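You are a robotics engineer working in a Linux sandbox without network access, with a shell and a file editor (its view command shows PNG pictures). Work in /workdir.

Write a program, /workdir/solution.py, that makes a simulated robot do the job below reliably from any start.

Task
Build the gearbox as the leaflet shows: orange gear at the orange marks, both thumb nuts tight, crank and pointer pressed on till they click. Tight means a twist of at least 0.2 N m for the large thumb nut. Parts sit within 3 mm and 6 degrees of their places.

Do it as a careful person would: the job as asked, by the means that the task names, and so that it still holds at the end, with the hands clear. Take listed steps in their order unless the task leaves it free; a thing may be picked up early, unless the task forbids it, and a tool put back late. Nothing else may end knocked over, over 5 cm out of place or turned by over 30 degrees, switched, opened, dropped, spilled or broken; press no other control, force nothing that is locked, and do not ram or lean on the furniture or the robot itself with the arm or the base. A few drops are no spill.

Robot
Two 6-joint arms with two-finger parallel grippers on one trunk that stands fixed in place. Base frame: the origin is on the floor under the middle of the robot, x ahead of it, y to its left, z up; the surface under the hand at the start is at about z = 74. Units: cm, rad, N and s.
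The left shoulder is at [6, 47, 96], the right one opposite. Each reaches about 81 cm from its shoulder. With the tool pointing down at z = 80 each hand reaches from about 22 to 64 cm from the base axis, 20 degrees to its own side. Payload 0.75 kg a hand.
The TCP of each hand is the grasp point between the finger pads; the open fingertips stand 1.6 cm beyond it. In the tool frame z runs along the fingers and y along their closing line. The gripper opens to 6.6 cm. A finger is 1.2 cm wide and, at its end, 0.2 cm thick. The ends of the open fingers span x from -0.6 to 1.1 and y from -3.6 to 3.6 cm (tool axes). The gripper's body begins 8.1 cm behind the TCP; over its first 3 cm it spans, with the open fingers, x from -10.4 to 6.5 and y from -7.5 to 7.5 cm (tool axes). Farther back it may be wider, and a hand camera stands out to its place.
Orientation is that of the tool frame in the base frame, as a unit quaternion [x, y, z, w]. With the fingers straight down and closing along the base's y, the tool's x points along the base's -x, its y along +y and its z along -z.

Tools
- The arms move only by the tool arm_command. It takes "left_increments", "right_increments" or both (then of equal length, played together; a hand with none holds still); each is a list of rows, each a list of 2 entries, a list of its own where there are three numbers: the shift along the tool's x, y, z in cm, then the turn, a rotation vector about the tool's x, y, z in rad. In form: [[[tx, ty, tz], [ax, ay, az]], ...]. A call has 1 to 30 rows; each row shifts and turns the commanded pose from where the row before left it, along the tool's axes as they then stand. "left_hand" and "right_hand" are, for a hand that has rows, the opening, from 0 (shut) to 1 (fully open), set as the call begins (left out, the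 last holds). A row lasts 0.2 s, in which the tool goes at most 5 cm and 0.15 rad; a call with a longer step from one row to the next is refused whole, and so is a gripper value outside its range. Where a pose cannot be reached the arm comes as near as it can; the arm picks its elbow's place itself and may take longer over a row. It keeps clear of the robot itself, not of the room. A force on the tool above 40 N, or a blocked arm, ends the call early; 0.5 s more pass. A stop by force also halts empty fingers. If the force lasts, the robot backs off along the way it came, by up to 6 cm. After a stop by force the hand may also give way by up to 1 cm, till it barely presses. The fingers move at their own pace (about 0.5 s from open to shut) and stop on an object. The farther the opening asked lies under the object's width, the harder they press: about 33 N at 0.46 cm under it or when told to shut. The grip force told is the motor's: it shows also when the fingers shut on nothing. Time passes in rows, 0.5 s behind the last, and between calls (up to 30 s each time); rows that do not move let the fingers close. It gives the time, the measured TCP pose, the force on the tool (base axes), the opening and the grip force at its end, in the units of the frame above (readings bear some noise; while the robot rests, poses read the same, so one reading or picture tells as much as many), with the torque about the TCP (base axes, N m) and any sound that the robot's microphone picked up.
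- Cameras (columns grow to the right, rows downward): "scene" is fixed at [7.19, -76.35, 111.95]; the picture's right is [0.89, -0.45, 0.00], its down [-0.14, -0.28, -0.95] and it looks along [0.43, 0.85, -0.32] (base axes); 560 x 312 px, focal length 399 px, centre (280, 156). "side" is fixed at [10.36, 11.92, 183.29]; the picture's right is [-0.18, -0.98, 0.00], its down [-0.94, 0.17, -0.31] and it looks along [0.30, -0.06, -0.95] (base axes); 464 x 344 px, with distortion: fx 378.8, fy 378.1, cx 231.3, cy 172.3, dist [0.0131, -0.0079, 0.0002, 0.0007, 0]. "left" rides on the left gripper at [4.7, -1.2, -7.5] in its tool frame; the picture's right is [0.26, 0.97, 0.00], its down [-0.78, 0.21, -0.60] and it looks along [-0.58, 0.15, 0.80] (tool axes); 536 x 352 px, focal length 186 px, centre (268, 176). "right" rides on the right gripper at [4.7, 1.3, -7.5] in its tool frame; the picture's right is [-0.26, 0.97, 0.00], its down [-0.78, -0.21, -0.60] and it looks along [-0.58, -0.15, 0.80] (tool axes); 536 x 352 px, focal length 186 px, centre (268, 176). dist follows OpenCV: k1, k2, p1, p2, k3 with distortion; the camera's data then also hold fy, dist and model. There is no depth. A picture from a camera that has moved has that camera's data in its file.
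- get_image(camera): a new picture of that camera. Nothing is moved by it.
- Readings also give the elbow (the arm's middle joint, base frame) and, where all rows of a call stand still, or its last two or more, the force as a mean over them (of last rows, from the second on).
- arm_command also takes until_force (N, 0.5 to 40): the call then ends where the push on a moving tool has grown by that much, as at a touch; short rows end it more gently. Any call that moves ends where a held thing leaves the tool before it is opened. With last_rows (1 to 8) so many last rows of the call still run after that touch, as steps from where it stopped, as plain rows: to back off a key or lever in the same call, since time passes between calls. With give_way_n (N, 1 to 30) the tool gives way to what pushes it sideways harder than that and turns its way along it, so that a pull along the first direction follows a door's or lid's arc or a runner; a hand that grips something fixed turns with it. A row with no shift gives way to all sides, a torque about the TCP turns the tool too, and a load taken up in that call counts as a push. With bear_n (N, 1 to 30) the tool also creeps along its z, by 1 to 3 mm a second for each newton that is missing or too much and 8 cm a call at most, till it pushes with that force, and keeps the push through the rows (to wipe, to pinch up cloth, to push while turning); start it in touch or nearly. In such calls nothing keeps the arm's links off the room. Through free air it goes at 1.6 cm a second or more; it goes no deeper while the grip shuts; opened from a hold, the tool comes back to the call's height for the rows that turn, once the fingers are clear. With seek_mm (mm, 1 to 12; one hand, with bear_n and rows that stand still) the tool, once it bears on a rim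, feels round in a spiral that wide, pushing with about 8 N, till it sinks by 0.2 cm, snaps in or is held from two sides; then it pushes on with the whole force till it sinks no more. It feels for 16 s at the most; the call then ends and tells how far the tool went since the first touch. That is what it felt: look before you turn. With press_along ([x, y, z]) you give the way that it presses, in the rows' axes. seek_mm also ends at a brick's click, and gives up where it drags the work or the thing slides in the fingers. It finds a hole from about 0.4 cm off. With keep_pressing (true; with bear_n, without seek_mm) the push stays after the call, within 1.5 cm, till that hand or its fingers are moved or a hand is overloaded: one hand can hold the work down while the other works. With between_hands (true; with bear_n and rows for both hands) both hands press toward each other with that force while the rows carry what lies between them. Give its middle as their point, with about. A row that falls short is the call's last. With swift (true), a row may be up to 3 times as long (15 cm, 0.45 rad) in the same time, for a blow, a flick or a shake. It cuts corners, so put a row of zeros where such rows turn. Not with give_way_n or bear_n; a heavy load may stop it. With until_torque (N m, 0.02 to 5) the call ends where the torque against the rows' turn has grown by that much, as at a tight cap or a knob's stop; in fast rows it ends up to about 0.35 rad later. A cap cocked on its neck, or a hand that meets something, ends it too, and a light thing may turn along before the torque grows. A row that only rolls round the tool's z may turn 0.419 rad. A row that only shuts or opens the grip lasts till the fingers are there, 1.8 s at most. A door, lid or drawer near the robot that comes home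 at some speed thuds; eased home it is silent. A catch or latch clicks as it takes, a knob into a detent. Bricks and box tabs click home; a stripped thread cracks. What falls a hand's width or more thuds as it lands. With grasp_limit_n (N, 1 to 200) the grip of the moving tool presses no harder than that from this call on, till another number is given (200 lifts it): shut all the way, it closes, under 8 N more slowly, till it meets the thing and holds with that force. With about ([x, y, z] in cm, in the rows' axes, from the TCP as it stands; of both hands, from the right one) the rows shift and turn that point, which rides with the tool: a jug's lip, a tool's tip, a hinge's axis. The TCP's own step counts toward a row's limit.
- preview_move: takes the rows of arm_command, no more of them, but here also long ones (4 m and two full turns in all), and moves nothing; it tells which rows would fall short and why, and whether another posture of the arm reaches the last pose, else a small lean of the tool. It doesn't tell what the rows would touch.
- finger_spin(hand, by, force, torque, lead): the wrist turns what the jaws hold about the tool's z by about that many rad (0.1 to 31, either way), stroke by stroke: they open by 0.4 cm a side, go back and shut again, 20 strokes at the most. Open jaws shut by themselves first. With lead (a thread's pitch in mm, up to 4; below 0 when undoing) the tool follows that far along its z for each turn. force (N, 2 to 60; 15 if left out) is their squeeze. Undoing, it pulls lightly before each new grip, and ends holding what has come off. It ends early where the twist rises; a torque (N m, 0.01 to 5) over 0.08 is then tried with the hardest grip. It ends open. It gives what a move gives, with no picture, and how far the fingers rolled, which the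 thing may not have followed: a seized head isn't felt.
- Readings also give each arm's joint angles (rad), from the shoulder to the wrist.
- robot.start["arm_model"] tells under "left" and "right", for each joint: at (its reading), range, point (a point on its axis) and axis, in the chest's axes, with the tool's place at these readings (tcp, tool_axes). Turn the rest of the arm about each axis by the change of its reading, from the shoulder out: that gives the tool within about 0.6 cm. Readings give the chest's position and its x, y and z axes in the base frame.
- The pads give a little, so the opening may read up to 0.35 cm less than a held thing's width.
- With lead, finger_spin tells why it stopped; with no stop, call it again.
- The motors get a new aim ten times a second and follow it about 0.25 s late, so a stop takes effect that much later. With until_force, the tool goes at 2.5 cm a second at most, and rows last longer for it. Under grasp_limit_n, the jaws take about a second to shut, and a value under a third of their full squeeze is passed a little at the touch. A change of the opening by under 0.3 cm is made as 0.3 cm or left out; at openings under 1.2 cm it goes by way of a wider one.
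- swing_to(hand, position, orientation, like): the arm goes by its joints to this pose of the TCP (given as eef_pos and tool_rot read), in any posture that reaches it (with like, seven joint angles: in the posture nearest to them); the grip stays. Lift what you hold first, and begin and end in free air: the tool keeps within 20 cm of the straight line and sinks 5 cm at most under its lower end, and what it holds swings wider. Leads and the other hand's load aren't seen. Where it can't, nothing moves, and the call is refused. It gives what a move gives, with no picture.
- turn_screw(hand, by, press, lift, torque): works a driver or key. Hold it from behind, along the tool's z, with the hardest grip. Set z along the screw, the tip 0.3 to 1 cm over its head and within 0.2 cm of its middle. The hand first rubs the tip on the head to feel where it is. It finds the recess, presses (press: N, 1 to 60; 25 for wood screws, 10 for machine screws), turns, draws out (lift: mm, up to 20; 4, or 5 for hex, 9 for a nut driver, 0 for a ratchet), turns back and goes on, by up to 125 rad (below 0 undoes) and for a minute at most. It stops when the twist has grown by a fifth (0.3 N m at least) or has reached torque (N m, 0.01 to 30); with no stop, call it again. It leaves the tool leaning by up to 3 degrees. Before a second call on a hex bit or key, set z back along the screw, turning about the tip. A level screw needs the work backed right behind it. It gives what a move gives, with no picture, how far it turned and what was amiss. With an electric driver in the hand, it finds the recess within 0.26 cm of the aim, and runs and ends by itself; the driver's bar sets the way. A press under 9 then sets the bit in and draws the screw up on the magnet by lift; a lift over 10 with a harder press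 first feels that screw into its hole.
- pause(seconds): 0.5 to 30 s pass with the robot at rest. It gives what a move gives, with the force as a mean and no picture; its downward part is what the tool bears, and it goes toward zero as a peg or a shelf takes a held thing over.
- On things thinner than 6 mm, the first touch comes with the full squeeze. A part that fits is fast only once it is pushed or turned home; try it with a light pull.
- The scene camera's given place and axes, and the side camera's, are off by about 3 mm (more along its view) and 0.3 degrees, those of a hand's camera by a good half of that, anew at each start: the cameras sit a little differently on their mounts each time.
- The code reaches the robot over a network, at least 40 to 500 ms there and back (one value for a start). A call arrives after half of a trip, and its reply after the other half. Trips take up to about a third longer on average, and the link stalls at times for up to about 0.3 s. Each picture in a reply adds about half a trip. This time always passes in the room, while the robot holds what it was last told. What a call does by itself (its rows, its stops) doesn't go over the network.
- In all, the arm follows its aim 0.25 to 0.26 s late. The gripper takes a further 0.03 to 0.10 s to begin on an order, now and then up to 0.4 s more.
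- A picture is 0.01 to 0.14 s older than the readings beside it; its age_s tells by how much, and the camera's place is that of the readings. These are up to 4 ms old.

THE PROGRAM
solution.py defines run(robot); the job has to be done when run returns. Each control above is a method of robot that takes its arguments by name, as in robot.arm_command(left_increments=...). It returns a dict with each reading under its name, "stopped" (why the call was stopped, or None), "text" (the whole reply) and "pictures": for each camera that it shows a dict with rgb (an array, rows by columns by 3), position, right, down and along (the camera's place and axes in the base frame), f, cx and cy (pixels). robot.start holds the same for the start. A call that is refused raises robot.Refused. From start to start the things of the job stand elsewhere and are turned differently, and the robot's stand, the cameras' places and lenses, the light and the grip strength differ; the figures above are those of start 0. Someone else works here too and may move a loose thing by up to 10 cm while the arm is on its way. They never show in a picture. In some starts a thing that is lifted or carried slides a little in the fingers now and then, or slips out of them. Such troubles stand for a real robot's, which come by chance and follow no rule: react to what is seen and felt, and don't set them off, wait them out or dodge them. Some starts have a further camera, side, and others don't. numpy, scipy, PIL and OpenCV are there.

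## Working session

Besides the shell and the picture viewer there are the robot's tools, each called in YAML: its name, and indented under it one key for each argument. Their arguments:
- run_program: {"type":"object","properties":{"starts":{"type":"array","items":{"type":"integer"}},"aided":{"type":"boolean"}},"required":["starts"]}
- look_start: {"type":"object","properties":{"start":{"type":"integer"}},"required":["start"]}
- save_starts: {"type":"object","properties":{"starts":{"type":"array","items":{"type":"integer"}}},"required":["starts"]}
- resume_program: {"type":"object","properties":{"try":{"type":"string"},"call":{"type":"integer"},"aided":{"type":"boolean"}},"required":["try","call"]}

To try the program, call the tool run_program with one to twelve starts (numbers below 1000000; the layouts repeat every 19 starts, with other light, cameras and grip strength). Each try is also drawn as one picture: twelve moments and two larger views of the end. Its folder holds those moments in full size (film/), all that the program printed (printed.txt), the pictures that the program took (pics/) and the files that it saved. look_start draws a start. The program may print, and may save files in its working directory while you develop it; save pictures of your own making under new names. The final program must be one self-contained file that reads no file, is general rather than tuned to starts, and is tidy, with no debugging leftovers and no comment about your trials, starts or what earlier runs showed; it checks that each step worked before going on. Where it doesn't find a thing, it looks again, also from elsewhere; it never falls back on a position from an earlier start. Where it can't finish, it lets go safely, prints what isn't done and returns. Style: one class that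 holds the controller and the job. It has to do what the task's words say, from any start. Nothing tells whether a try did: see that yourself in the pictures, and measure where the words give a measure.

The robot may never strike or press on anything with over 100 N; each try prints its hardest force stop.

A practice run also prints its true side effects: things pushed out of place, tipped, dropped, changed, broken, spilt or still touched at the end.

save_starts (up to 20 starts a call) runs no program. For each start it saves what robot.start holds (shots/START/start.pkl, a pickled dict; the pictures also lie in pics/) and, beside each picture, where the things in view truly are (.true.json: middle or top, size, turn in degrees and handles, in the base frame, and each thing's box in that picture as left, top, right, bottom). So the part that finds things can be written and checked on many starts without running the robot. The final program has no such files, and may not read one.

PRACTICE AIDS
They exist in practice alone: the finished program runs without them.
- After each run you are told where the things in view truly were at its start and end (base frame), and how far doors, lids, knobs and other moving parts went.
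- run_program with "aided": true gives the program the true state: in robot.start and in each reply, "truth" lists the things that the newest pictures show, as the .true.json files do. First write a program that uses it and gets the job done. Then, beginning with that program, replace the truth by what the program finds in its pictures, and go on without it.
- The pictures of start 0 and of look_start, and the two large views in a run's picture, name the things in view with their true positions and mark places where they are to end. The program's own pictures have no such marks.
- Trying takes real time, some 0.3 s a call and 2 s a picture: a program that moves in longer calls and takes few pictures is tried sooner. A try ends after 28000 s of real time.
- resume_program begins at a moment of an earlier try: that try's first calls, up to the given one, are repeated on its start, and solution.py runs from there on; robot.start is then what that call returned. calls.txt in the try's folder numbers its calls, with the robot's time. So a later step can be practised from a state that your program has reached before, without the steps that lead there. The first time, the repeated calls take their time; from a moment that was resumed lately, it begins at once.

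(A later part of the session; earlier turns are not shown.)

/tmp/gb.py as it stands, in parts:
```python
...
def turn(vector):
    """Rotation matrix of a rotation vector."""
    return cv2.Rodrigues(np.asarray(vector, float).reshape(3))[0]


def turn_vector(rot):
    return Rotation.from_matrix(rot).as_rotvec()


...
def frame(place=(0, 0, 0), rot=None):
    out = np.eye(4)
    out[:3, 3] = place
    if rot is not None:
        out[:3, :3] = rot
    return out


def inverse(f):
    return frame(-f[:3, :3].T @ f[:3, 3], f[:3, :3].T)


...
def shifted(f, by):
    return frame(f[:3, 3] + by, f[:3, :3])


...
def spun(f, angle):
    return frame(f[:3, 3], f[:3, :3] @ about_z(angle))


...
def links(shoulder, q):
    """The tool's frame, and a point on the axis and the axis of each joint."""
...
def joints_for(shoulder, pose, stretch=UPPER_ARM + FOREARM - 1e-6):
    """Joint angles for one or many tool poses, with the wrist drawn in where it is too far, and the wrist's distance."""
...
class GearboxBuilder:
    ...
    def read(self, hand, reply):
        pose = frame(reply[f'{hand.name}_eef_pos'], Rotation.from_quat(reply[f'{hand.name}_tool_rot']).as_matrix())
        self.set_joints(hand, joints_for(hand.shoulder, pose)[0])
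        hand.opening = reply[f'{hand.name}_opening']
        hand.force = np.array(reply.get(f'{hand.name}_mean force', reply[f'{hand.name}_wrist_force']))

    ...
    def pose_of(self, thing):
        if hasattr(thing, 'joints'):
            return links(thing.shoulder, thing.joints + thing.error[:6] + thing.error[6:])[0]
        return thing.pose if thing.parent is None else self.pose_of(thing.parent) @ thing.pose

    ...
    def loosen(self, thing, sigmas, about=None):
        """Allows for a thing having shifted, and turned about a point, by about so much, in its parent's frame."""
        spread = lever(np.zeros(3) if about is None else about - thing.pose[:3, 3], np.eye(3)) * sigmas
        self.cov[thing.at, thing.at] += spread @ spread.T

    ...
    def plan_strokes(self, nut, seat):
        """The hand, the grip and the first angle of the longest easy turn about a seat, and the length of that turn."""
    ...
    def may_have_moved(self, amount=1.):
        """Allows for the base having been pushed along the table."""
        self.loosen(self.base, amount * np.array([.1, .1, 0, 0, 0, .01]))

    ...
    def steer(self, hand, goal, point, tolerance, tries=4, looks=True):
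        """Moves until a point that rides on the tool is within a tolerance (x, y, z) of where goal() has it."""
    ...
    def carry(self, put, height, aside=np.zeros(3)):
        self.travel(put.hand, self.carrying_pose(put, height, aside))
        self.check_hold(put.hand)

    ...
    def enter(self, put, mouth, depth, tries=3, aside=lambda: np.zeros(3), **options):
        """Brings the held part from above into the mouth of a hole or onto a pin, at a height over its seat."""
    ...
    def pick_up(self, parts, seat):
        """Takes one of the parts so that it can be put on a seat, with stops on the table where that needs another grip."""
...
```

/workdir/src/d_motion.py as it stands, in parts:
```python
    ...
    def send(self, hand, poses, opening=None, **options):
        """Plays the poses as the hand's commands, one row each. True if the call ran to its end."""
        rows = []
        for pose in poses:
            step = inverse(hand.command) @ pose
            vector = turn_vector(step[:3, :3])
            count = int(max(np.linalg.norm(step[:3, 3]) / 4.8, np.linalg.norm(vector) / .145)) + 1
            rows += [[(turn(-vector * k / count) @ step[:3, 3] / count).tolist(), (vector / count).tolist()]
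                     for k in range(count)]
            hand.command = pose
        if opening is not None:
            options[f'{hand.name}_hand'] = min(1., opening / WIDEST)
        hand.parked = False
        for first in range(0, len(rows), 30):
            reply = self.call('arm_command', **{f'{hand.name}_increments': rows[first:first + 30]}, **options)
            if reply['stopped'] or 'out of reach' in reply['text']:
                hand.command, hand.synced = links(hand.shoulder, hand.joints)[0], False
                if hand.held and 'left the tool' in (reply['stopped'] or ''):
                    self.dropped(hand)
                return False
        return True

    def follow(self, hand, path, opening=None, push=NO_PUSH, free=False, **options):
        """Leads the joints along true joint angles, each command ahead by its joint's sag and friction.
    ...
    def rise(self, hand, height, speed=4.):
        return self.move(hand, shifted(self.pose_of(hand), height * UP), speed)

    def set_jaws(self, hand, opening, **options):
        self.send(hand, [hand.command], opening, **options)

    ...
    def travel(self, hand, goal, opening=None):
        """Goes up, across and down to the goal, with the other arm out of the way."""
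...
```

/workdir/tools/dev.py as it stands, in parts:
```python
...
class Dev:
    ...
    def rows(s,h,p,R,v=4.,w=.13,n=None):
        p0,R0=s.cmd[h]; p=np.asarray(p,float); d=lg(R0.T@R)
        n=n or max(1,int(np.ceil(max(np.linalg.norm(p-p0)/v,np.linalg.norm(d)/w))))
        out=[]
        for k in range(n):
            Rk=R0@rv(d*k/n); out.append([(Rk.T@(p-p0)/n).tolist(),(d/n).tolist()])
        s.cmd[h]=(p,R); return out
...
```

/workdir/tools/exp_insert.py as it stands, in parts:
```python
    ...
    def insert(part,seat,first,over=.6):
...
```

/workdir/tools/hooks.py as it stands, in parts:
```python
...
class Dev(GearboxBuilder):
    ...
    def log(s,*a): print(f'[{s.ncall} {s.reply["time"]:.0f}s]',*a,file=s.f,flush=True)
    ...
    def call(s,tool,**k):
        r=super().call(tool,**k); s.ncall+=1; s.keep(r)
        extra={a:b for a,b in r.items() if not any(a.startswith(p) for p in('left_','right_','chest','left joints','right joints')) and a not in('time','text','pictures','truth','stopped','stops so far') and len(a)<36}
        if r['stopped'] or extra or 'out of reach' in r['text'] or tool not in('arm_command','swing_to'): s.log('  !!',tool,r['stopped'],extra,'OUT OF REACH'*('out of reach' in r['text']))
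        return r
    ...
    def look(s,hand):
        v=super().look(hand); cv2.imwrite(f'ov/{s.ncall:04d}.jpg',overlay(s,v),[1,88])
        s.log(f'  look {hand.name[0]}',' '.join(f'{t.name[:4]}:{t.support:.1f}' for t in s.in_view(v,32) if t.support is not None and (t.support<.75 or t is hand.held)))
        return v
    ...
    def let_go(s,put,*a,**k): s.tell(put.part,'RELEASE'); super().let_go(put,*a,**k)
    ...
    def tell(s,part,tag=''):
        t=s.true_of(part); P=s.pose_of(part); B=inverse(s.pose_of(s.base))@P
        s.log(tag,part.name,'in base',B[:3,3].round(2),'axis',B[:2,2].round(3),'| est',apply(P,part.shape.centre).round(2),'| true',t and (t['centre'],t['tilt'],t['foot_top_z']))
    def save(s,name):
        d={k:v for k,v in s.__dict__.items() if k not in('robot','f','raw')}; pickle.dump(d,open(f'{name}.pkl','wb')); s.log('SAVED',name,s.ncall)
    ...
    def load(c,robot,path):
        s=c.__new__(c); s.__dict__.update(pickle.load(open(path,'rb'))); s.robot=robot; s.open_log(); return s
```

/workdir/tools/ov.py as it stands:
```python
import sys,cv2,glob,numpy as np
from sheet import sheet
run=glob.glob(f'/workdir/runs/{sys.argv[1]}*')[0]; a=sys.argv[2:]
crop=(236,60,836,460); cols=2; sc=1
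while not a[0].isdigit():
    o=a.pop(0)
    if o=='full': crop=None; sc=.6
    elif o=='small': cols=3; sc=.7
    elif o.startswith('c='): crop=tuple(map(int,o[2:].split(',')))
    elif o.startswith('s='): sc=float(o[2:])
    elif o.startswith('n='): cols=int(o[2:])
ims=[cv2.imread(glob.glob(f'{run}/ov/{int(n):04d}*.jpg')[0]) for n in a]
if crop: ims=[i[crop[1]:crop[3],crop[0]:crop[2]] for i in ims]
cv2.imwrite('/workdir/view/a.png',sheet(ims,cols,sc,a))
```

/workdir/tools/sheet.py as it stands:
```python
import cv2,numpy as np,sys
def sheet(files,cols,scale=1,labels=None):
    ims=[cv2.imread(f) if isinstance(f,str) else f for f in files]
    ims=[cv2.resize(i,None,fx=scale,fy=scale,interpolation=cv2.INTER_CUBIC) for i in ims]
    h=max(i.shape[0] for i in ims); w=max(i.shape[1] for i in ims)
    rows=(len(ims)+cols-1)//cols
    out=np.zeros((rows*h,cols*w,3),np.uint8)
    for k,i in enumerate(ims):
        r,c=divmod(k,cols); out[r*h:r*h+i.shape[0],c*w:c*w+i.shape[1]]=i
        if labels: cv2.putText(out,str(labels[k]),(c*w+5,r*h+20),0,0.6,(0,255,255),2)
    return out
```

run_program:
  starts: [47]
  aided: true

```text
start 47: the program ran to its end; ended at 193 s after 43 calls; force stops 0; side effects: none; picture: runs/022_start47/film.png
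truly, at the start (base frame, cm): gearbox base middle [45.4, -6.2, 79.0], turned -87.0 degrees; orange gear shaft middle [55.5, 16.7, 79.0], turned -62.0 degrees; blue gear shaft middle [34.4, -2.0, 77.8], turned 96.0 degrees; yellow gear shaft middle [33.2, 23.2, 77.8], turned -67.0 degrees; green gear shaft middle [42.8, 40.7, 78.6], turned -139.0 degrees; red-sealed bearing middle [49.6, -23.3, 75.3], turned -92.0 degrees; red-sealed bearing middle [49.4, -28.3, 75.3], turned -92.0 degrees; red-sealed bearing middle [49.3, -33.2, 75.3], turned -92.0 degrees; red-sealed bearing middle [49.2, -38.2, 75.3], turned -92.0 degrees; red-sealed bearing middle [43.4, -23.1, 75.3], turned -92.0 degrees; red-sealed bearing middle [43.2, -28.1, 75.3], turned -92.0 degrees; red-sealed bearing middle [43.1, -33.1, 75.3], turned -92.0 degrees; red-sealed bearing middle [43.0, -38.1, 75.3], turned -92.0 degrees; bearing bridge middle [55.6, -33.4, 75.8], turned -92.0 degrees; pillar sleeve middle [51.2, 28.1, 76.9], turned -70.0 degrees; pillar sleeve middle [51.6, 42.2, 76.5], turned -120.0 degrees
truly, at the end (base frame, cm): gearbox base middle [45.4, -6.2, 79.0], turned -87.0 degrees; orange gear shaft middle [55.5, 16.7, 79.0], turned -62.0 degrees; blue gear shaft middle [34.4, -2.0, 77.8], turned 96.0 degrees; yellow gear shaft middle [33.2, 23.2, 77.8], turned -67.0 degrees; green gear shaft middle [42.8, 40.7, 78.6], turned -139.0 degrees; red-sealed bearing middle [49.6, -23.3, 75.3], turned -92.0 degrees; red-sealed bearing middle [49.4, -28.3, 75.3], turned -92.0 degrees; red-sealed bearing middle [49.3, -33.2, 75.3], turned -92.0 degrees; red-sealed bearing middle [49.2, -38.2, 75.3], turned -92.0 degrees; red-sealed bearing middle [43.4, -23.1, 75.3], turned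 -92.0 degrees; red-sealed bearing middle [43.2, -28.1, 75.3], turned -92.0 degrees; red-sealed bearing middle [43.1, -33.1, 75.3], turned -92.0 degrees; red-sealed bearing middle [43.0, -38.1, 75.3], turned -92.0 degrees; bearing bridge middle [55.6, -33.4, 75.8], turned -92.0 degrees; pillar sleeve middle [51.2, 28.1, 76.9], turned -70.0 degrees; pillar sleeve middle [51.6, 42.2, 76.5], turned -120.0 degrees
```

```bash
cd /workdir; cat runs/022_start47/log.txt | cut -c1-120
```

```text
[2 6s]   move l n=23 err [-0.2 -0.4  0.4] F [ 3. -1.  1.] push 0.0 
[5 16s]   move r n=23 err [0.7 0.4 0.4] F [-3. -3.  0.] push 0.0 
[5 16s] ==== plain
[7 18s]   move r n=2 err [-0.5 -0.5  0.1] F [ 3.  3. -0.] push 0.0 
[8 24s]   move r n=30 err [ 0.8  0.7 -1.1] F [ 3.  4. -0.] push 2.0 
[9 31s]   move r n=30 err [0.9 1.5 2.5] F [ 4.  2. -0.] push 0.0 
[10 38s]   move r n=30 err [ 0.4  0.1 -0.6] F [ 4.  3. -0.] push 2.0 
[11 45s]   move r n=30 err [1.6 1.3 3.2] F [ 4.  4. -1.] push 0.0 
[12 51s]   move r n=30 err [0.2 0.6 0.9] F [4. 3. 1.] push 2.0 
[13 58s]   move r n=30 err [1.3 2.  4. ] F [ 5.  3. -2.] push 0.0 
[13 58s] ==== torque
[15 60s]   move r n=2 err [-0.1  0.8  0.4] F [3. 4. 1.] push 0.0 
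[16 67s]   move r n=30 err [ 0.9 -1.7 -1.3] F [ 5.  3. -0.] push 2.0 
[17 74s]   move r n=30 err [-0.3 -0.   2. ] F [ 5.  4. -0.] push 0.0 
[18 81s]   move r n=30 err [ 1.7  0.1 -0.4] F [ 3.  2. -1.] push 2.0 
[19 87s]   move r n=30 err [0.4 1.1 4. ] F [ 5.  3. -1.] push 0.0 
[20 94s]   move r n=30 err [1.2 0.1 1.1] F [4. 3. 0.] push 2.0 
[21 101s]   move r n=30 err [0.9 0.9 4.7] F [4. 2. 0.] push 0.0 
[21 101s] ==== torque nolead
[23 103s]   move r n=2 err [-1.  -1.2 -1.5] F [-3. -2.  1.] push 0.0 
[24 110s]   move r n=30 err [0.4 0.4 1.9] F [ 2.  2. -1.] push 0.0 
[25 116s]   move r n=30 err [1.6 1.8 2.6] F [ 4.  4. -0.] push 0.0 
[26 123s]   move r n=30 err [1.  0.5 1.7] F [ 4.  4. -0.] push 0.0 
[27 130s]   move r n=30 err [1.2 1.9 0.8] F [ 3.  3. -1.] push 0.0 
[28 137s]   move r n=30 err [2.4 1.3 2.1] F [ 2.  4. -0.] push 0.0 
[29 143s]   move r n=30 err [1.8 1.5 2. ] F [ 3.  2. -1.] push 0.0 
[29 143s] ==== jaws
[31 146s]   move r n=2 err [-0.8  0.2  0.7] F [-0.  1. -0.] push 0.0 
[33 153s]   move r n=30 err [ 0.2 -0.2 -0.6] F [ 2.  2. -1.] push 2.0 
[35 161s]   move r n=30 err [1.5 1.3 2. ] F [4. 3. 1.] push 0.0 
[37 169s]   move r n=30 err [ 0.1 -0.6 -0.1] F [ 3.  2. -1.] push 2.0 
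[39 177s]   move r n=30 err [-0.3  1.2  2.9] F [4. 2. 0.] push 0.0 
[41 185s]   move r n=30 err [ 1.2 -1.2  0.6] F [ 4.  4. -1.] push 2.0 
[43 193s]   move r n=30 err [1.1 1.7 4.6] F [4. 4. 0.] push 0.0 
```

```bash
cd /workdir; sed -n 8,11p runs/022_start47/calls.txt | cut -c1-900; ls runs/022_start47 runs/022_start47/pics | head -20
```

```text
8 24.4 s arm_command
9 31.2 s arm_command
10 37.9 s arm_command
11 44.7 s arm_command
runs/022_start47:
calls.txt
film
film.png
log.txt
ov
pics
printed.txt
solution.py

runs/022_start47/pics:
000_left.json
000_left.png
000_right.json
000_right.png
000_scene.json
000_scene.png
000_side.json
000_side.png
```

```bash
cd /workdir; cat > solution.py <<'E'
import sys; sys.path.insert(0,'/workdir/tools')
from hooks import *
def run(robot):
    b=Dev(robot); h=b.hands[1]
    def go(row,n,tag):
        a=links(h.shoulder,h.joints)[0]
        for k in range(n): b.call('arm_command',right_increments=[row]*30)
        d=inverse(a)@links(h.shoulder,h.joints)[0]
        b.log(tag,'expect',np.array(row).ravel()*30*n,'got',d[:3,3].round(2),turn_vector(d[:3,:3]).round(3))
    go([[0,0,-.02],[0,0,.002]],1,'pre')
    go([[0,0,-.004],[0,0,.0004]],5,'a')
    go([[0,0,-.014],[0,0,.0014]],4,'b')
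    go([[0,0,.004],[0,0,.1]],1,'c'); go([[0,0,.004],[0,0,-.1]],1,'c'); go([[0,0,.004],[0,0,.1]],1,'c'); go([[0,0,.004],[0,0,-.1]],1,'c')
    go([[0,0,.014],[0,0,.1]],1,'d'); go([[0,0,.014],[0,0,-.1]],1,'d'); go([[0,0,.014],[0,0,.1]],1,'d'); go([[0,0,.014],[0,0,-.1]],1,'d')
    go([[0,0,0],[0,0,.1]],1,'e'); go([[0,0,0],[0,0,-.1]],1,'e'); go([[0,0,0],[0,0,.1]],1,'e'); go([[0,0,0],[0,0,-.1]],1,'e')
E
```

```text
(no output)
```

run_program:
  starts: [47]

```text
start 47: the program ran to its end; ended at 148 s after 22 calls; force stops 0; side effects: none; picture: runs/023_start47/film.png
truly, at the start (base frame, cm): gearbox base middle [45.4, -6.2, 79.0], turned -87.0 degrees; orange gear shaft middle [55.5, 16.7, 79.0], turned -62.0 degrees; blue gear shaft middle [34.4, -2.0, 77.8], turned 96.0 degrees; yellow gear shaft middle [33.2, 23.2, 77.8], turned -67.0 degrees; green gear shaft middle [42.8, 40.7, 78.6], turned -139.0 degrees; red-sealed bearing middle [49.6, -23.3, 75.3], turned -92.0 degrees; red-sealed bearing middle [49.4, -28.3, 75.3], turned -92.0 degrees; red-sealed bearing middle [49.3, -33.2, 75.3], turned -92.0 degrees; red-sealed bearing middle [49.2, -38.2, 75.3], turned -92.0 degrees; red-sealed bearing middle [43.4, -23.1, 75.3], turned -92.0 degrees; red-sealed bearing middle [43.2, -28.1, 75.3], turned -92.0 degrees; red-sealed bearing middle [43.1, -33.1, 75.3], turned -92.0 degrees; red-sealed bearing middle [43.0, -38.1, 75.3], turned -92.0 degrees; bearing bridge middle [55.6, -33.4, 75.8], turned -92.0 degrees; pillar sleeve middle [51.2, 28.1, 76.9], turned -70.0 degrees; pillar sleeve middle [51.6, 42.2, 76.5], turned -120.0 degrees
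truly, at the end (base frame, cm): gearbox base middle [45.4, -6.2, 79.0], turned -87.0 degrees; orange gear shaft middle [55.5, 16.7, 79.0], turned -62.0 degrees; blue gear shaft middle [34.4, -2.0, 77.8], turned 96.0 degrees; yellow gear shaft middle [33.2, 23.2, 77.8], turned -67.0 degrees; green gear shaft middle [42.8, 40.7, 78.6], turned -139.0 degrees; red-sealed bearing middle [49.6, -23.3, 75.3], turned -92.0 degrees; red-sealed bearing middle [49.4, -28.3, 75.3], turned -92.0 degrees; red-sealed bearing middle [49.3, -33.2, 75.3], turned -92.0 degrees; red-sealed bearing middle [49.2, -38.2, 75.3], turned -92.0 degrees; red-sealed bearing middle [43.4, -23.1, 75.3], turned -92.0 degrees; red-sealed bearing middle [43.2, -28.1, 75.3], turned -92.0 degrees; red-sealed bearing middle [43.1, -33.1, 75.3], turned -92.0 degrees; red-sealed bearing middle [43.0, -38.1, 75.3], turned -92.0 degrees; bearing bridge middle [55.6, -33.4, 75.8], turned -92.0 degrees; pillar sleeve middle [51.2, 28.1, 76.9], turned -70.0 degrees; pillar sleeve middle [51.6, 42.2, 76.5], turned -120.0 degrees
```

```bash
cd /workdir; cat runs/023_start47/log.txt | cut -c1-160
```

```text
[1 7s] pre expect [ 0.    0.   -0.6   0.    0.    0.06] got [ 0.15 -0.08 -0.42] [0.004 0.006 0.056]
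[6 40s] a expect [ 0.    0.   -0.6   0.    0.    0.06] got [-0.08  0.04 -0.17] [ 0.001 -0.002  0.05 ]
[10 67s] b expect [ 0.     0.    -1.68   0.     0.     0.168] got [ 0.08  0.02 -0.95] [-0.004  0.001  0.171]
[11 73s]   !! arm_command None {} OUT OF REACH
[11 73s] c expect [0.   0.   0.12 0.   0.   3.  ] got [-0.03 -0.01 -0.16] [-0.003 -0.001  2.487]
[12 80s] c expect [ 0.    0.    0.12  0.    0.   -3.  ] got [ 0.04  0.14 -0.06] [-0.004  0.008 -2.992]
[13 87s] c expect [0.   0.   0.12 0.   0.   3.  ] got [-0.04 -0.13 -0.03] [ 0.    -0.002  2.99 ]
[14 94s] c expect [ 0.    0.    0.12  0.    0.   -3.  ] got [-0.01 -0.02  0.  ] [-0.     0.002 -2.984]
[15 100s] d expect [0.   0.   0.42 0.   0.   3.  ] got [-0.06  0.04  0.18] [-0.003  0.001  2.986]
[16 107s] d expect [ 0.    0.    0.42  0.    0.   -3.  ] got [0.09 0.02 0.3 ] [-0.006 -0.002 -2.986]
[17 114s] d expect [0.   0.   0.42 0.   0.   3.  ] got [-0.01  0.03  0.23] [-0.     0.005  2.984]
[18 120s] d expect [ 0.    0.    0.42  0.    0.   -3.  ] got [-0.05 -0.01  0.54] [ 0.003 -0.001 -2.982]
[19 127s] e expect [0. 0. 0. 0. 0. 3.] got [ 0.14 -0.04 -0.03] [ 0.013 -0.003  2.982]
[20 134s] e expect [ 0.  0.  0.  0.  0. -3.] got [-0.04  0.   -0.02] [ 0.    -0.    -2.982]
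[21 141s] e expect [0. 0. 0. 0. 0. 3.] got [-0.17 -0.01  0.03] [-0.009 -0.004  2.982]
[22 147s] e expect [ 0.  0.  0.  0.  0. -3.] got [-0.03 -0.01  0.08] [-0.     0.002 -2.98 ]
```

```bash
cd /workdir; python - <<'E'
p='src/d_motion.py'; s=open(p).read()
a=s.index("            step = inverse(hand.command) @ pose\n"); b=s.index("        if opening is not None:\n            options")
s=s[:a]+'''            step = inverse(hand.command) @ pose
            count = int(max(np.linalg.norm(step[:3, 3]) / 4.8, np.linalg.norm(turn_vector(step[:3, :3])) / .145)) + 1
            for left in range(count, 0, -1):
                step = inverse(hand.command) @ pose
                shift, vector = (step[:3, 3] / left).round(2), (turn_vector(step[:3, :3]) / left).round(4)
                rows.append([shift.tolist(), vector.tolist()])
                hand.command = hand.command @ frame(shift, turn(vector))
'''+s[b:]
s=s.replace('''"""Plays the poses as the hand's commands, one row each. True if the call ran to its end."""''','''"""Plays the poses as the hand's commands, in rows rounded as the robot takes them. True if all were played."""''')
open(p,'w').write(s)
E
cat > solution.py <<'E'
import sys; sys.path.insert(0,'/workdir/tools')
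from hooks import *
def run(robot):
    b=Dev.load(robot,'/workdir/runs/020_start47/s15.pkl'); b.clicks=0
    for h in b.hands: h.synced=False
    seat=frame([10.2,0,8.12]); b.log('=== NUT')
    put=b.pick_up(b.nuts,seat); h=put.hand; mouth=1.78; nut=put.part
    b.carry(put,mouth+1.8); b.enter(put,mouth,.7,wiggle=.08)
    b.let_go(put,[.03,.03,.3,.02,.02,0]); b.rise(h,2.5); b.look(h); b.tell(nut,'DROPPED')
    t=time.time(); S=b.plan_strokes(nut,seat); h=S.hand; b.log('strokes',h.name,np.degrees([S.grip.tilt,S.first,S.sweep]),time.time()-t)
    at=lambda angle,height=0: shifted(b.pose_of(b.base)@spun(seat,-S.first-angle)@S.grip.frame,(height+.1)*UP)
    path=lambda angles,lead=0: joints_for(h.shoulder,np.array([at(a,-lead*a) for a in angles]),STRETCH+.6)[0]
    def twist():
        d=joints_for(h.shoulder,h.command)[0]-h.joints
        return d.round(3), b.reply[h.name+'_torque'], h.opening
    def basetrue():
        t=[t for t in b.truth if t['name']=='gearbox base']; return t and (t[0]['centre'],t[0]['yaw'])
    b.travel(h,at(0,2.5),3.7); b.look(h)
    for k in range(12):
        b.steer(h,lambda:at(0),FINGERTIP,[.15,.15,.15],2); b.tell(nut,'STROKE'); b.log('base',basetrue())
        b.set_jaws(h,0); b.log('opening',h.opening)
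        n=int(S.sweep/.12)+1
        ok=b.follow(h,path(np.linspace(0,S.sweep,n+1)[1:],.2/6.28),push=-2*UP,until_torque=.15); b.log('twist',twist())
        if not ok: break
        b.set_jaws(h,3.7); b.follow(h,path(np.linspace(S.sweep,0,n+1)[1:])); b.loosen(nut,[.02,.02,.1,.01,.01,0]); b.may_have_moved(.5); b.look(h)
    b.log(b.reply['text'][:900])
    b.may_have_moved(2); b.look(h); b.tell(nut,'STOPPED'); b.log('base',basetrue())
    b.set_jaws(h,3.7); b.rise(h,2.); b.travel(h,at(0,2.5)); b.look(h); b.steer(h,lambda:at(0),FINGERTIP,[.15,.15,.12]); b.tell(nut,'AGAIN'); b.log('base',basetrue())
    b.S=S; b.save('n1')
    b.set_jaws(h,0); b.log('opening',h.opening)
    for k in range(16):
        b.follow(h,path([.04*k+.02,.04*k+.04]),push=-4*UP); b.log('twist',twist())
        if k%2: b.look(h); b.log('base',basetrue())
    b.set_jaws(h,3.7); b.rise(h,3.); b.look(h); b.tell(nut,'END')
E
```

```text
(no output)
```

resume_program:
  try: "020_start47"
  call: 874
  aided: true

```text
start 47: the program ran to its end; ended at 1912 s after 215 calls; force stops 0; side effects: none; picture: runs/024_start47/film.png
truly, at the start (base frame, cm): gearbox base middle [45.4, -6.2, 79.0], turned -87.0 degrees; orange gear shaft middle [55.5, 16.7, 79.0], turned -62.0 degrees; blue gear shaft middle [34.4, -2.0, 77.8], turned 96.0 degrees; yellow gear shaft middle [33.2, 23.2, 77.8], turned -67.0 degrees; green gear shaft middle [42.8, 40.7, 78.6], turned -139.0 degrees; red-sealed bearing middle [49.6, -23.3, 75.3], turned -92.0 degrees; red-sealed bearing middle [49.4, -28.3, 75.3], turned -92.0 degrees; red-sealed bearing middle [49.3, -33.2, 75.3], turned -92.0 degrees; red-sealed bearing middle [49.2, -38.2, 75.3], turned -92.0 degrees; red-sealed bearing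 middle [43.4, -23.1, 75.3], turned -92.0 degrees; red-sealed bearing middle [43.2, -28.1, 75.3], turned -92.0 degrees; red-sealed bearing middle [43.1, -33.1, 75.3], turned -92.0 degrees; red-sealed bearing middle [43.0, -38.1, 75.3], turned -92.0 degrees; bearing bridge middle [55.6, -33.4, 75.8], turned -92.0 degrees; pillar sleeve middle [51.2, 28.1, 76.9], turned -70.0 degrees; pillar sleeve middle [51.6, 42.2, 76.5], turned -120.0 degrees
truly, at the end (base frame, cm): gearbox base middle [44.3, -6.4, 79.0], turned -89.0 degrees; orange gear shaft middle [44.2, -0.4, 79.7], turned -77.0 degrees; blue gear shaft middle [44.3, -4.4, 78.8], turned 84.0 degrees; yellow gear shaft middle [44.4, -8.4, 78.8], turned -18.0 degrees; green gear shaft middle [44.4, -12.4, 79.7], turned -104.0 degrees; red-sealed bearing middle [44.3, -4.4, 82.2], turned -98.0 degrees; red-sealed bearing middle [44.4, -12.4, 82.0], turned -41.0 degrees; red-sealed bearing middle [44.2, -0.4, 76.0], turned -80.0 degrees; red-sealed bearing middle [44.2, -0.4, 82.0], turned -95.0 degrees; red-sealed bearing middle [44.4, -8.4, 82.0], turned -86.0 degrees; bearing bridge middle [44.3, -6.4, 81.6], turned -89.0 degrees; pillar sleeve middle [44.2, 3.9, 78.6], turned -92.0 degrees; pillar sleeve middle [44.5, -16.5, 78.6], turned 170.0 degrees; large thumb nut middle [44.5, -16.6, 82.7], turned -65.0 degrees; large thumb nut middle [28.0, -38.2, 74.6], turned 20.0 degrees; hand crank middle [34.0, 16.0, 74.9], turned 3.0 degrees
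```

```bash
cd /workdir; grep -v "look r" runs/024_start47/log.txt | cut -c1-200 | awk 'NR>16' | grep -v "n=2 err.*push 4" 
```

```text
[899 1552s]   move r n=3 err [-0.1 -0.   1.1] F [ 0. -0.  1.] push 0.0 part [10.21 -0.01 10.23] [-0. -0.]
[900 1553s]   move r n=3 err [-0.2  0.2  2.9] F [0. 1. 0.] push 0.0 part [10.18 -0.01 10.11] [-0. -0.]
[900 1553s]   work 0.0 0.08
[901 1557s]   move r n=17 err [-0.5 -0.8  0.2] F [-3. -2.  0.] push 2.0 part [10.28 -0.06 10.1 ] [-0.    0.01]
[902 1558s]   move r n=3 err [-0.5  0.4  2.9] F [-0. -1. -1.] push 0.0 part [10.16 -0.05 10.1 ] [-0. -0.]
[902 1558s]   work 0.0 0.16
[903 1562s]   move r n=17 err [-2.7  0.3 -0.4] F [-4. -3.  0.] push 2.0 part [10.17 -0.28 10.02] [-0.  0.]
[904 1564s]   move r n=3 err [-0.3  0.5  2.9] F [-2. -1.  0.] push 0.0 part [10.16 -0.02 10.02] [-0. -0.]
[904 1564s]   work 0.0 0.24
[905 1568s]   move r n=17 err [-2.  -0.5  0.3] F [-4. -4. -0.] push 2.0 part [10.25 -0.2  10.01] [-0.  0.]
[906 1569s]   move r n=3 err [ 0.1 -0.1  2.3] F [-3. -1.  1.] push 0.0 part [10.21  0.01  9.94] [-0.  0.]
[908 1571s]   move r n=3 err [ 0.1 -0.2  1.9] F [ 0.  1. -2.] push 0.0 part [10.26  0.   10.5 ] [-0.01  0.01]
[909 1572s]   move r n=2 err [0.9 0.4 2.4] F [ 3.  3. -2.] push 0.0 part [10.16  0.1  10.49] [ 0. -0.]
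[911 1574s]   move r n=2 err [-0.6 -0.6 -1.1] F [1. 1. 1.] push 0.0 part [10.26 -0.07 10.14] [-0. -0.]
[913 1575s]   move r n=2 err [-1.  -0.5  0.1] F [-2. -2. -2.] push 0.0 part [10.25 -0.1  10.27] [-0.  0.]
[915 1577s]   move r n=2 err [-0.1  0.8  0.9] F [-2. -2.  1.] push 0.0 part [10.12 -0.01 10.34] [ 0. -0.]
[917 1579s]   move r n=3 err [-0.3  0.6  2.1] F [1. 0. 1.] push 0.0 part [10.13 -0.03 10.23] [0. 0.]
[917 1579s]   work 0.0 0.08
[918 1583s]   move r n=17 err [-1.4 -2.8 -1.6] F [-4. -3.  1.] push 2.0 part [10.48 -0.14 10.04] [-0.  0.]
[919 1584s]   move r n=3 err [-0.1 -0.1  1.4] F [-3. -3.  0.] push 0.0 part [10.2  -0.01  9.88] [ 0. -0.]
[920 1586s]   move r n=3 err [0.7 0.4 1.3] F [2. 1. 2.] push 0.0 part [10.15  0.08  9.56] [ 0.   -0.01]
[921 1587s]   move r n=3 err [0.7 0.3 3.3] F [-0. -2.  1.] push 0.0 part [10.16  0.08  9.52] [ 0.01 -0.01]
[921 1587s]   work 0.0 0.16
[922 1591s]   move r n=17 err [0.7 0.1 0.6] F [-3. -3.  0.] push 2.0 part [10.19  0.08  9.55] [-0.   -0.01]
[923 1593s]   move r n=3 err [1.8 0.7 2.4] F [-1. -0.  1.] push 0.0 part [10.12  0.19  9.48] [ 0.01 -0.01]
[923 1593s]   work 0.0 0.24
[924 1597s]   move r n=17 err [1.  0.1 0.2] F [-2. -2.  0.] push 2.0 part [10.19  0.1   9.46] [ 0. -0.]
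[925 1598s]   move r n=3 err [1.1 0.4 3.4] F [ 6.  3. -1.] push 0.0 part [10.16  0.12  9.54] [ 0. -0.]
[927 1600s]   move r n=4 err [-1.2 -0.5  2.1] F [ 0.  0. -2.] push 0.0 part [10.18 -0.03 10.52] [-0. -0.]
[928 1601s]   move r n=2 err [-0.7 -0.4  2.1] F [1. 2. 2.] push 0.0 part [10.25 -0.07 10.46] [-0. -0.]
[930 1603s]   move r n=2 err [ 0.4 -1.3  1.9] F [-3. -1.  1.] push 0.0 part [10.32  0.04 10.44] [ 0. -0.]
[932 1605s]   move r n=2 err [0.1 0.9 1.6] F [-3. -2. -1.] push 0.0 part [10.11  0.01 10.41] [ 0. -0.]
[934 1606s]   move r n=2 err [-0.1 -0.7  0.7] F [0. 2. 0.] push 0.0 part [10.26 -0.02 10.32] [0. 0.]
[936 1608s]   move r n=3 err [-0.6 -0.9  1. ] F [-2. -2.  1.] push 0.0 part [10.3  -0.07 10.12] [-0.    0.01]
[937 1609s]   move r n=3 err [-0.3 -0.6  2.2] F [-2. -1.  6.] push 0.0 part [10.27 -0.03  9.93] [-0.  0.]
[937 1609s]   work 0.0 0.08
[938 1614s]   move r n=17 err [0.8 0.2 0.4] F [-2.  0. -0.] push 2.0 part [10.17  0.09  9.92] [ 0.01 -0.  ]
[939 1615s]   move r n=3 err [0.7 0.3 2.3] F [-3. -2.  1.] push 0.0 part [10.16  0.07  9.85] [ 0.01 -0.  ]
[939 1615s]   work 0.0 0.16
[940 1619s]   move r n=17 err [-1.3 -1.2  1.5] F [-2. -2. -0.] push 2.0 part [10.32 -0.14  9.97] [-0.    0.01]
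[941 1620s]   move r n=3 err [-0.5 -0.1  2.9] F [ 1. -0.  5.] push 0.0 part [10.21 -0.05  9.97] [-0. -0.]
[941 1620s]   work 0.0 0.24
[942 1624s]   move r n=17 err [-0.8 -1.9  0.3] F [-3. -3.  0.] push 2.0 part [10.39 -0.09  9.96] [-0.  0.]
[943 1626s]   move r n=3 err [0.8 0.6 1.8] F [-3. -4.  2.] push 0.0 part [10.14  0.09  9.85] [-0. -0.]
[944 1627s]   move r n=4 err [1.  0.7 2.1] F [2. 0. 1.] push 0.0 part [10.13  0.11  9.57] [ 0. -0.]
[946 1629s]   move r n=4 err [-0.2 -0.4  3. ] F [ 1. -0. -3.] push 0.0 part [10.19  0.08 10.61] [-0. -0.]
[946 1629s] RELEASE thumb nut in base [10.19  0.08 10.61] axis [-0.    -0.004] | est [ 44.01 -16.74  85.25] | true ([44.5, -16.5, 85.2], 1, [84.6, 85.9])
[948 1632s]   move r n=6 err [0.4 0.1 2.2] F [ 1.  0. -1.] push 0.0 
[949 1632s] DROPPED thumb nut in base [10.19  0.04  9.21] axis [ 0.002 -0.01 ] | est [ 43.99 -16.75  83.84] | true ([44.6, -16.4, 83.5], 0, [82.8, 84.1])
[949 1632s] strokes right [  0. 130. 200.] 0.7291498184204102
[950 1639s]   move r n=20 err [-1.2  0.7  1.2] F [1. 1. 1.] push 0.0 
[952 1642s]   move r n=6 err [-0.9  0.   1.9] F [0. 1. 1.] push 0.0 
[954 1643s]   move r n=2 err [-0.  -0.4  1.7] F [-4. -2.  0.] push 0.0 
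[955 1643s] STROKE thumb nut in base [10.18  0.04  9.04] axis [-0.002  0.002] | est [ 44.18 -16.72  83.68] | true ([44.6, -16.4, 83.5], 0, [82.8, 84.1])
[955 1643s] base ([44.3, -6.2, 79.0], -88.0)
[956 1645s] opening 2.52
[957 1652s]   move r n=30 err [-0.8  1.5  2. ] F [ 4.  4. -0.] push 2.0 
[957 1652s] twist (array([-0.01 , -0.031,  0.003,  0.   , -0.007,  0.011]), [-0.11, -0.03, 0.07], 2.52)
[959 1660s]   move r n=30 err [-1.2 -0.2  2.5] F [-0.  2. -1.] push 0.0 
[961 1661s]   move r n=2 err [ 0.  -0.9  1. ] F [-3. -2.  0.] push 0.0 
[963 1663s]   move r n=2 err [ 0.6 -0.2  1.6] F [-3. -2.  0.] push 0.0 
[964 1663s] STROKE thumb nut in base [10.17  0.    8.95] axis [-0.004 -0.   ] | est [ 44.29 -16.71  83.59] | true ([44.6, -16.4, 83.4], 0, [82.8, 84.1])
[964 1663s] base ([44.3, -6.2, 79.0], -88.0)
[965 1664s] opening 2.5
[966 1671s]   move r n=30 err [-0.8  1.3  1.9] F [2. 3. 2.] push 2.0 
[966 1671s] twist (array([-0.008, -0.033,  0.007,  0.001, -0.013,  0.004]), [0.03, 0.08, 0.07], 2.5)
[968 1679s]   move r n=30 err [-0.1  1.1  2.3] F [ 4.  4. -0.] push 0.0 
[970 1681s]   move r n=2 err [-0.3 -1.2  0.9] F [-3. -2. -1.] push 0.0 
[972 1682s]   move r n=2 err [-0.8  0.8  0.7] F [-3. -2.  1.] push 0.0 
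[973 1682s] STROKE thumb nut in base [10.16 -0.02  8.87] axis [-0.007 -0.002] | est [ 44.37 -16.72  83.51] | true ([44.6, -16.4, 83.4], 0, [82.7, 84.0])
[973 1682s] base ([44.3, -6.2, 79.0], -88.0)
[974 1684s] opening 2.52
[975 1692s]   move r n=30 err [-0.2  0.7  1.3] F [2. 2. 0.] push 2.0 
[975 1692s] twist (array([-0.007, -0.031,  0.002, -0.002, -0.005,  0.017]), [-0.01, -0.22, 0.07], 2.52)
[977 1700s]   move r n=30 err [-0.5  1.1  1.6] F [ 4.  3. -1.] push 0.0 
[979 1702s]   move r n=2 err [-1.2  0.1  1.1] F [-4. -3.  1.] push 0.0 
[981 1703s]   move r n=2 err [0.1 0.3 0.8] F [-4. -3.  0.] push 0.0 
[982 1703s] STROKE thumb nut in base [10.1  -0.05  8.82] axis [-0.014 -0.007] | est [ 44.46 -16.75  83.46] | true ([44.6, -16.4, 83.3], 0, [82.6, 83.9])
[982 1703s] base ([44.3, -6.2, 79.0], -88.0)
[983 1705s] opening 2.5
[984 1713s]   move r n=30 err [-2.3  3.3  0.9] F [ 1.  5. -2.] push 2.0 
[984 1713s] twist (array([-0.013, -0.032,  0.001, -0.004, -0.004,  0.006]), [0.08, -0.15, 0.05], 2.5)
[986 1721s]   move r n=30 err [0.2 0.8 2.9] F [ 4.  4. -1.] push 0.0 
[988 1722s]   move r n=2 err [-0.6 -1.3 -0.7] F [-2. -2.  0.] push 0.0 
[990 1724s]   move r n=2 err [0.2 0.2 0.5] F [ 3.  3. -1.] push 0.0 
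[991 1724s] STROKE thumb nut in base [10.06 -0.08  8.72] axis [-0.019 -0.008] | est [ 44.53 -16.79  83.36] | true ([44.6, -16.4, 83.2], 0, [82.6, 83.9])
[991 1724s] base ([44.3, -6.2, 79.0], -88.0)
[992 1726s] opening 2.52
[993 1735s]   move r n=30 err [-3.1  4.   0.6] F [1. 4. 1.] push 2.0 
[993 1735s] twist (array([-0.015, -0.034,  0.004, -0.005, -0.008,  0.006]), [0.17, -0.07, 0.05], 2.52)
[995 1743s]   move r n=30 err [0.2 1.  1.5] F [ 3.  3. -1.] push 0.0 
[997 1744s]   move r n=2 err [-1.7 -1.8 -0.4] F [-2. -1.  1.] push 0.0 
[999 1746s]   move r n=2 err [ 0.2 -1.4  0.5] F [ 3.  3. -2.] push 0.0 
[1000 1746s] STROKE thumb nut in base [10.03 -0.1   8.63] axis [-0.024 -0.011] | est [ 44.54 -16.83  83.27] | true ([44.6, -16.5, 83.1], 0, [82.5, 83.8])
[1000 1746s] base ([44.3, -6.3, 79.0], -89.0)
[1001 1748s] opening 2.52
[1002 1758s]   move r n=30 err [-2.8  5.9  2.1] F [5. 6. 0.] push 2.0 
[1002 1758s] twist (array([-0.017, -0.03 ,  0.003, -0.006, -0.002,  0.015]), [0.02, 0.0, 0.04], 2.52)
[1005 1767s]   move r n=30 err [-1.1  1.6  1.9] F [ 2.  2. -1.] push 0.0 
[1007 1769s]   move r n=2 err [-0.5 -1.6 -0.4] F [-1. -2.  0.] push 0.0 
[1009 1770s]   move r n=2 err [-0.4  0.1  2. ] F [ 4.  3. -1.] push 0.0 
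[1010 1770s] STROKE thumb nut in base [10.02 -0.11  8.53] axis [-0.031 -0.023] | est [ 44.55 -16.85  83.16] | true ([44.6, -16.5, 83.1], 0, [82.4, 83.7])
[1010 1770s] base ([44.3, -6.3, 79.0], -89.0)
[1011 1772s] opening 2.5
[1012 1781s]   move r n=30 err [-3.4  3.7  1.8] F [-1.  2.  0.] push 2.0 
[1012 1781s] twist (array([-0.015, -0.031,  0.004, -0.004, -0.012,  0.003]), [0.21, -0.07, 0.08], 2.5)
[1015 1790s]   move r n=30 err [-0.5  2.6  1.6] F [ 3.  2. -1.] push 0.0 
[1017 1792s]   move r n=2 err [1.  0.3 1.9] F [ 3.  3. -1.] push 0.0 
[1019 1793s]   move r n=2 err [0.2 0.5 2.1] F [ 4.  4. -0.] push 0.0 
[1020 1793s] STROKE thumb nut in base [10.02 -0.12  8.43] axis [-0.04  -0.023] | est [ 44.55 -16.89  83.06] | true ([44.5, -16.5, 83.0], 0, [82.4, 83.7])
[1020 1793s] base ([44.3, -6.3, 79.0], -89.0)
[1021 1795s] opening 2.52
[1022 1804s]   move r n=30 err [-3.6  4.2  1.8] F [ 1.  3. -1.] push 2.0 
[1022 1804s] twist (array([-0.016, -0.03 ,  0.003, -0.004, -0.011,  0.002]), [0.18, -0.07, 0.03], 2.52)
[1025 1813s]   move r n=30 err [-0.8  1.1  1.7] F [ 3.  3. -0.] push 0.0 
[1027 1814s]   move r n=2 err [0.8 0.4 1.6] F [2. 1. 0.] push 0.0 
[1029 1816s]   move r n=2 err [0.9 0.5 1.3] F [3. 1. 1.] push 0.0 
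[1030 1816s] STROKE thumb nut in base [10.02 -0.13  8.34] axis [-0.045 -0.027] | est [ 44.54 -16.92  82.98] | true ([44.5, -16.5, 82.9], 0, [82.3, 83.6])
[1030 1816s] base ([44.3, -6.3, 79.0], -89.0)
[1031 1817s] opening 2.53
[1032 1826s]   move r n=30 err [-3.5  5.2  0.6] F [ 1.  4. -2.] push 2.0 
[1032 1826s] twist (array([-0.018, -0.035,  0.008, -0.002, -0.012, -0.004]), [0.21, -0.09, 0.03], 2.53)
[1034 1834s]   move r n=30 err [-0.9  1.9  1. ] F [ 2.  2. -1.] push 0.0 
[1036 1836s]   move r n=2 err [0.  0.5 0.6] F [-0.  1.  0.] push 0.0 
[1037 1836s] STROKE thumb nut in base [10.01 -0.12  8.22] axis [-0.051 -0.025] | est [ 44.55 -16.92  82.86] | true ([44.5, -16.5, 82.9], 0, [82.2, 83.5])
[1037 1836s] base ([44.3, -6.3, 79.0], -89.0)
[1038 1838s] opening 2.49
[1039 1844s]   move r n=30 err [-3.7  4.   0.6] F [ 1.  4. -1.] push 2.0 
[1039 1844s] twist (array([-0.017, -0.031,  0.001, -0.   , -0.008, -0.003]), [0.17, -0.1, 0.06], 2.49)
[1042 1853s]   move r n=30 err [-0.5  1.5  1.5] F [ 4.  2. -1.] push 0.0 
[1044 1855s]   move r n=2 err [0.9 0.1 1.6] F [ 5.  2. -1.] push 0.0 
[1046 1857s]   move r n=2 err [0.9 0.1 2.1] F [ 4.  4. -0.] push 0.0 
[1047 1857s] STROKE thumb nut in base [10.01 -0.14  8.12] axis [-0.05 -0.02] | est [ 44.55 -16.95  82.76] | true ([44.5, -16.6, 82.8], 0, [82.1, 83.4])
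[1047 1857s] base ([44.3, -6.4, 79.0], -89.0)
[1048 1858s] opening 2.52
[1049 1866s]   !! arm_command stopped in row 26 (right hand): the torque grew by the amount asked; the commanded pose is now the measured one {'stopped in row 26 (right hand)': 'the torque grew by the
[1049 1866s]   move r n=30 err [-3.4  5.3  2. ] F [ 0. -1.  0.] push 2.0 
[1049 1866s] twist (array([ 0.,  0., -0.,  0.,  0.,  0.]), [0.12, -0.12, -0.23], 2.52)
[1049 1866s] time: 1865.5
left_eef_pos: [30.11, 44.22, 97.92]
left_tool_rot: [0.106, 0.994, 0.011, 0.007]
left_wrist_force: [-0.6, 0.0, 0.7]
left_torque: [0.0, -0.03, -0.01]
left_opening: 2.49
left_grasp_force: 0.2
left_joint angles: [0.134, -0.356, 0.0, 2.206, -0.024, 1.276, -0.073]
left_elbow: [1.2, 47.71, 126.21]
right_eef_pos: [44.5, -16.27, 84.39]
right_tool_rot: [0.269, 0.963, 0.011, -0.008]
right_wrist_force: [0.3, -0.8, 0.2]
right_torque: [0.12, -0.12, -0.23]
right_opening: 2.52
right_grasp_force: 30.8
right_joint angles: [0.663, 0.607, 0.0, 1.408, 0.031, 1.117, 1.194]
right_elbow: [23.29, -33.5, 117.3]
right joints allow a turn about the tool's z of: [1.745, -4.189]
chest position: [0.01, -0.01, 96.01]
chest axes: [[1.0, 0.0, -0.0001], [0.0, 1.0, 0.0], [0.0001, 0.0, 1.0]]
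stopped in row 26 (right hand): the torque grew by the amount asked; the commanded pose is now the measured one
[1050 1866s] STOPPED thumb nut in base [10.09 -0.08  8.36] axis [-0.022 -0.005] | est [ 44.15 -16.69  82.99] | true ([44.5, -16.6, 82.7], 0, [82.1, 83.4])
[1050 1866s] base ([44.3, -6.4, 79.0], -89.0)
[1052 1869s]   move r n=5 err [ 3.3  2.6 11.2] F [ 1. -0. -2.] push 0.0 
[1053 1870s]   move r n=2 err [2.1 2.3 9.9] F [ 0. -0. -2.] push 0.0 
[1056 1881s]   move r n=31 err [-1.4  0.9  1.6] F [0. 1. 2.] push 0.0 
[1058 1883s]   move r n=6 err [ 0.5 -0.   1.8] F [0. 0. 1.] push 0.0 
[1060 1885s]   move r n=2 err [-0.4 -0.2  0.9] F [-4. -4.  0.] push 0.0 
[1061 1885s] AGAIN thumb nut in base [10.09 -0.08  8.31] axis [-0.023 -0.006] | est [ 44.32 -16.84  82.95] | true ([44.5, -16.6, 82.7], 0, [82.1, 83.4])
[1061 1885s] base ([44.3, -6.4, 79.0], -89.0)
[1061 1885s] SAVED n1 1061
[1062 1886s] opening 2.52
[1063 1887s] twist (array([-0.006, -0.001, -0.002,  0.001,  0.002,  0.017]), [-0.13, 0.06, 0.27], 2.52)
[1064 1888s] twist (array([-0.001, -0.001, -0.011,  0.001,  0.003,  0.011]), [0.0, 0.02, 0.28], 2.52)
[1065 1888s] base ([44.3, -6.4, 79.0], -89.0)
[1066 1890s] twist (array([-0.008, -0.001, -0.011,  0.005,  0.003,  0.02 ]), [0.02, -0.08, 0.3], 2.5)
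[1067 1891s] twist (array([-0.007, -0.005, -0.005,  0.003, -0.005,  0.017]), [-0.06, -0.02, 0.35], 2.49)
[1068 1891s] base ([44.3, -6.4, 79.0], -89.0)
[1069 1893s] twist (array([-0.007, -0.014,  0.004,  0.005, -0.004,  0.012]), [-0.17, 0.06, 0.31], 2.49)
[1070 1894s] twist (array([-0.008, -0.004,  0.003,  0.005, -0.003,  0.018]), [-0.13, 0.06, 0.34], 2.49)
[1071 1894s] base ([44.3, -6.4, 79.0], -89.0)
[1072 1896s] twist (array([-0.007, -0.002, -0.   ,  0.005,  0.   ,  0.018]), [-0.1, 0.06, 0.33], 2.52)
[1073 1897s] twist (array([-0.007, -0.006, -0.004,  0.005, -0.006,  0.014]), [0.0, -0.08, 0.33], 2.52)
[1074 1897s] base ([44.3, -6.4, 79.0], -89.0)
[1075 1898s] twist (array([-0.007, -0.022, -0.003,  0.002,  0.004,  0.018]), [-0.09, 0.07, 0.34], 2.52)
[1076 1900s] twist (array([-0.007,  0.001, -0.016, -0.001,  0.011,  0.023]), [-0.03, -0.02, 0.38], 2.53)
[1077 1900s] base ([44.3, -6.4, 79.0], -89.0)
[1078 1901s] twist (array([-0.007, -0.004, -0.009,  0.003,  0.002,  0.022]), [0.02, -0.13, 0.37], 2.52)
[1079 1902s] twist (array([-0.007, -0.003, -0.011,  0.003,  0.004,  0.016]), [0.01, 0.05, 0.29], 2.53)
[1080 1902s] base ([44.3, -6.4, 79.0], -89.0)
[1081 1904s] twist (array([-0.006, -0.007, -0.003,  0.004, -0.006,  0.015]), [-0.05, 0.05, 0.29], 2.53)
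[1082 1905s] twist (array([-0.   , -0.024, -0.001,  0.003,  0.001,  0.016]), [-0.06, 0.0, 0.29], 2.53)
[1083 1905s] base ([44.3, -6.4, 79.0], -89.0)
[1084 1907s] twist (array([-0.001, -0.004, -0.01 ,  0.002,  0.001,  0.016]), [0.05, -0.04, 0.27], 2.52)
[1085 1908s] twist (array([-0.001, -0.004, -0.009,  0.005, -0.   ,  0.01 ]), [0.01, -0.01, 0.28], 2.52)
[1086 1908s] base ([44.3, -6.4, 79.0], -89.0)
[1088 1912s]   move r n=6 err [2.2 1.7 4.4] F [ 3.  3. -1.] push 0.0 
[1089 1912s] END thumb nut in base [10.08 -0.08  8.27] axis [-0.027  0.001] | est [ 44.36 -16.93  82.91] | true ([44.5, -16.6, 82.7], 0, [82.1, 83.4])
```

```bash
cd /workdir/tools; python ov.py 024 c=380,40,780,400 s=1.1 n=3 955 991 1020 1047 1050 1061
```

```text
(no output)
```

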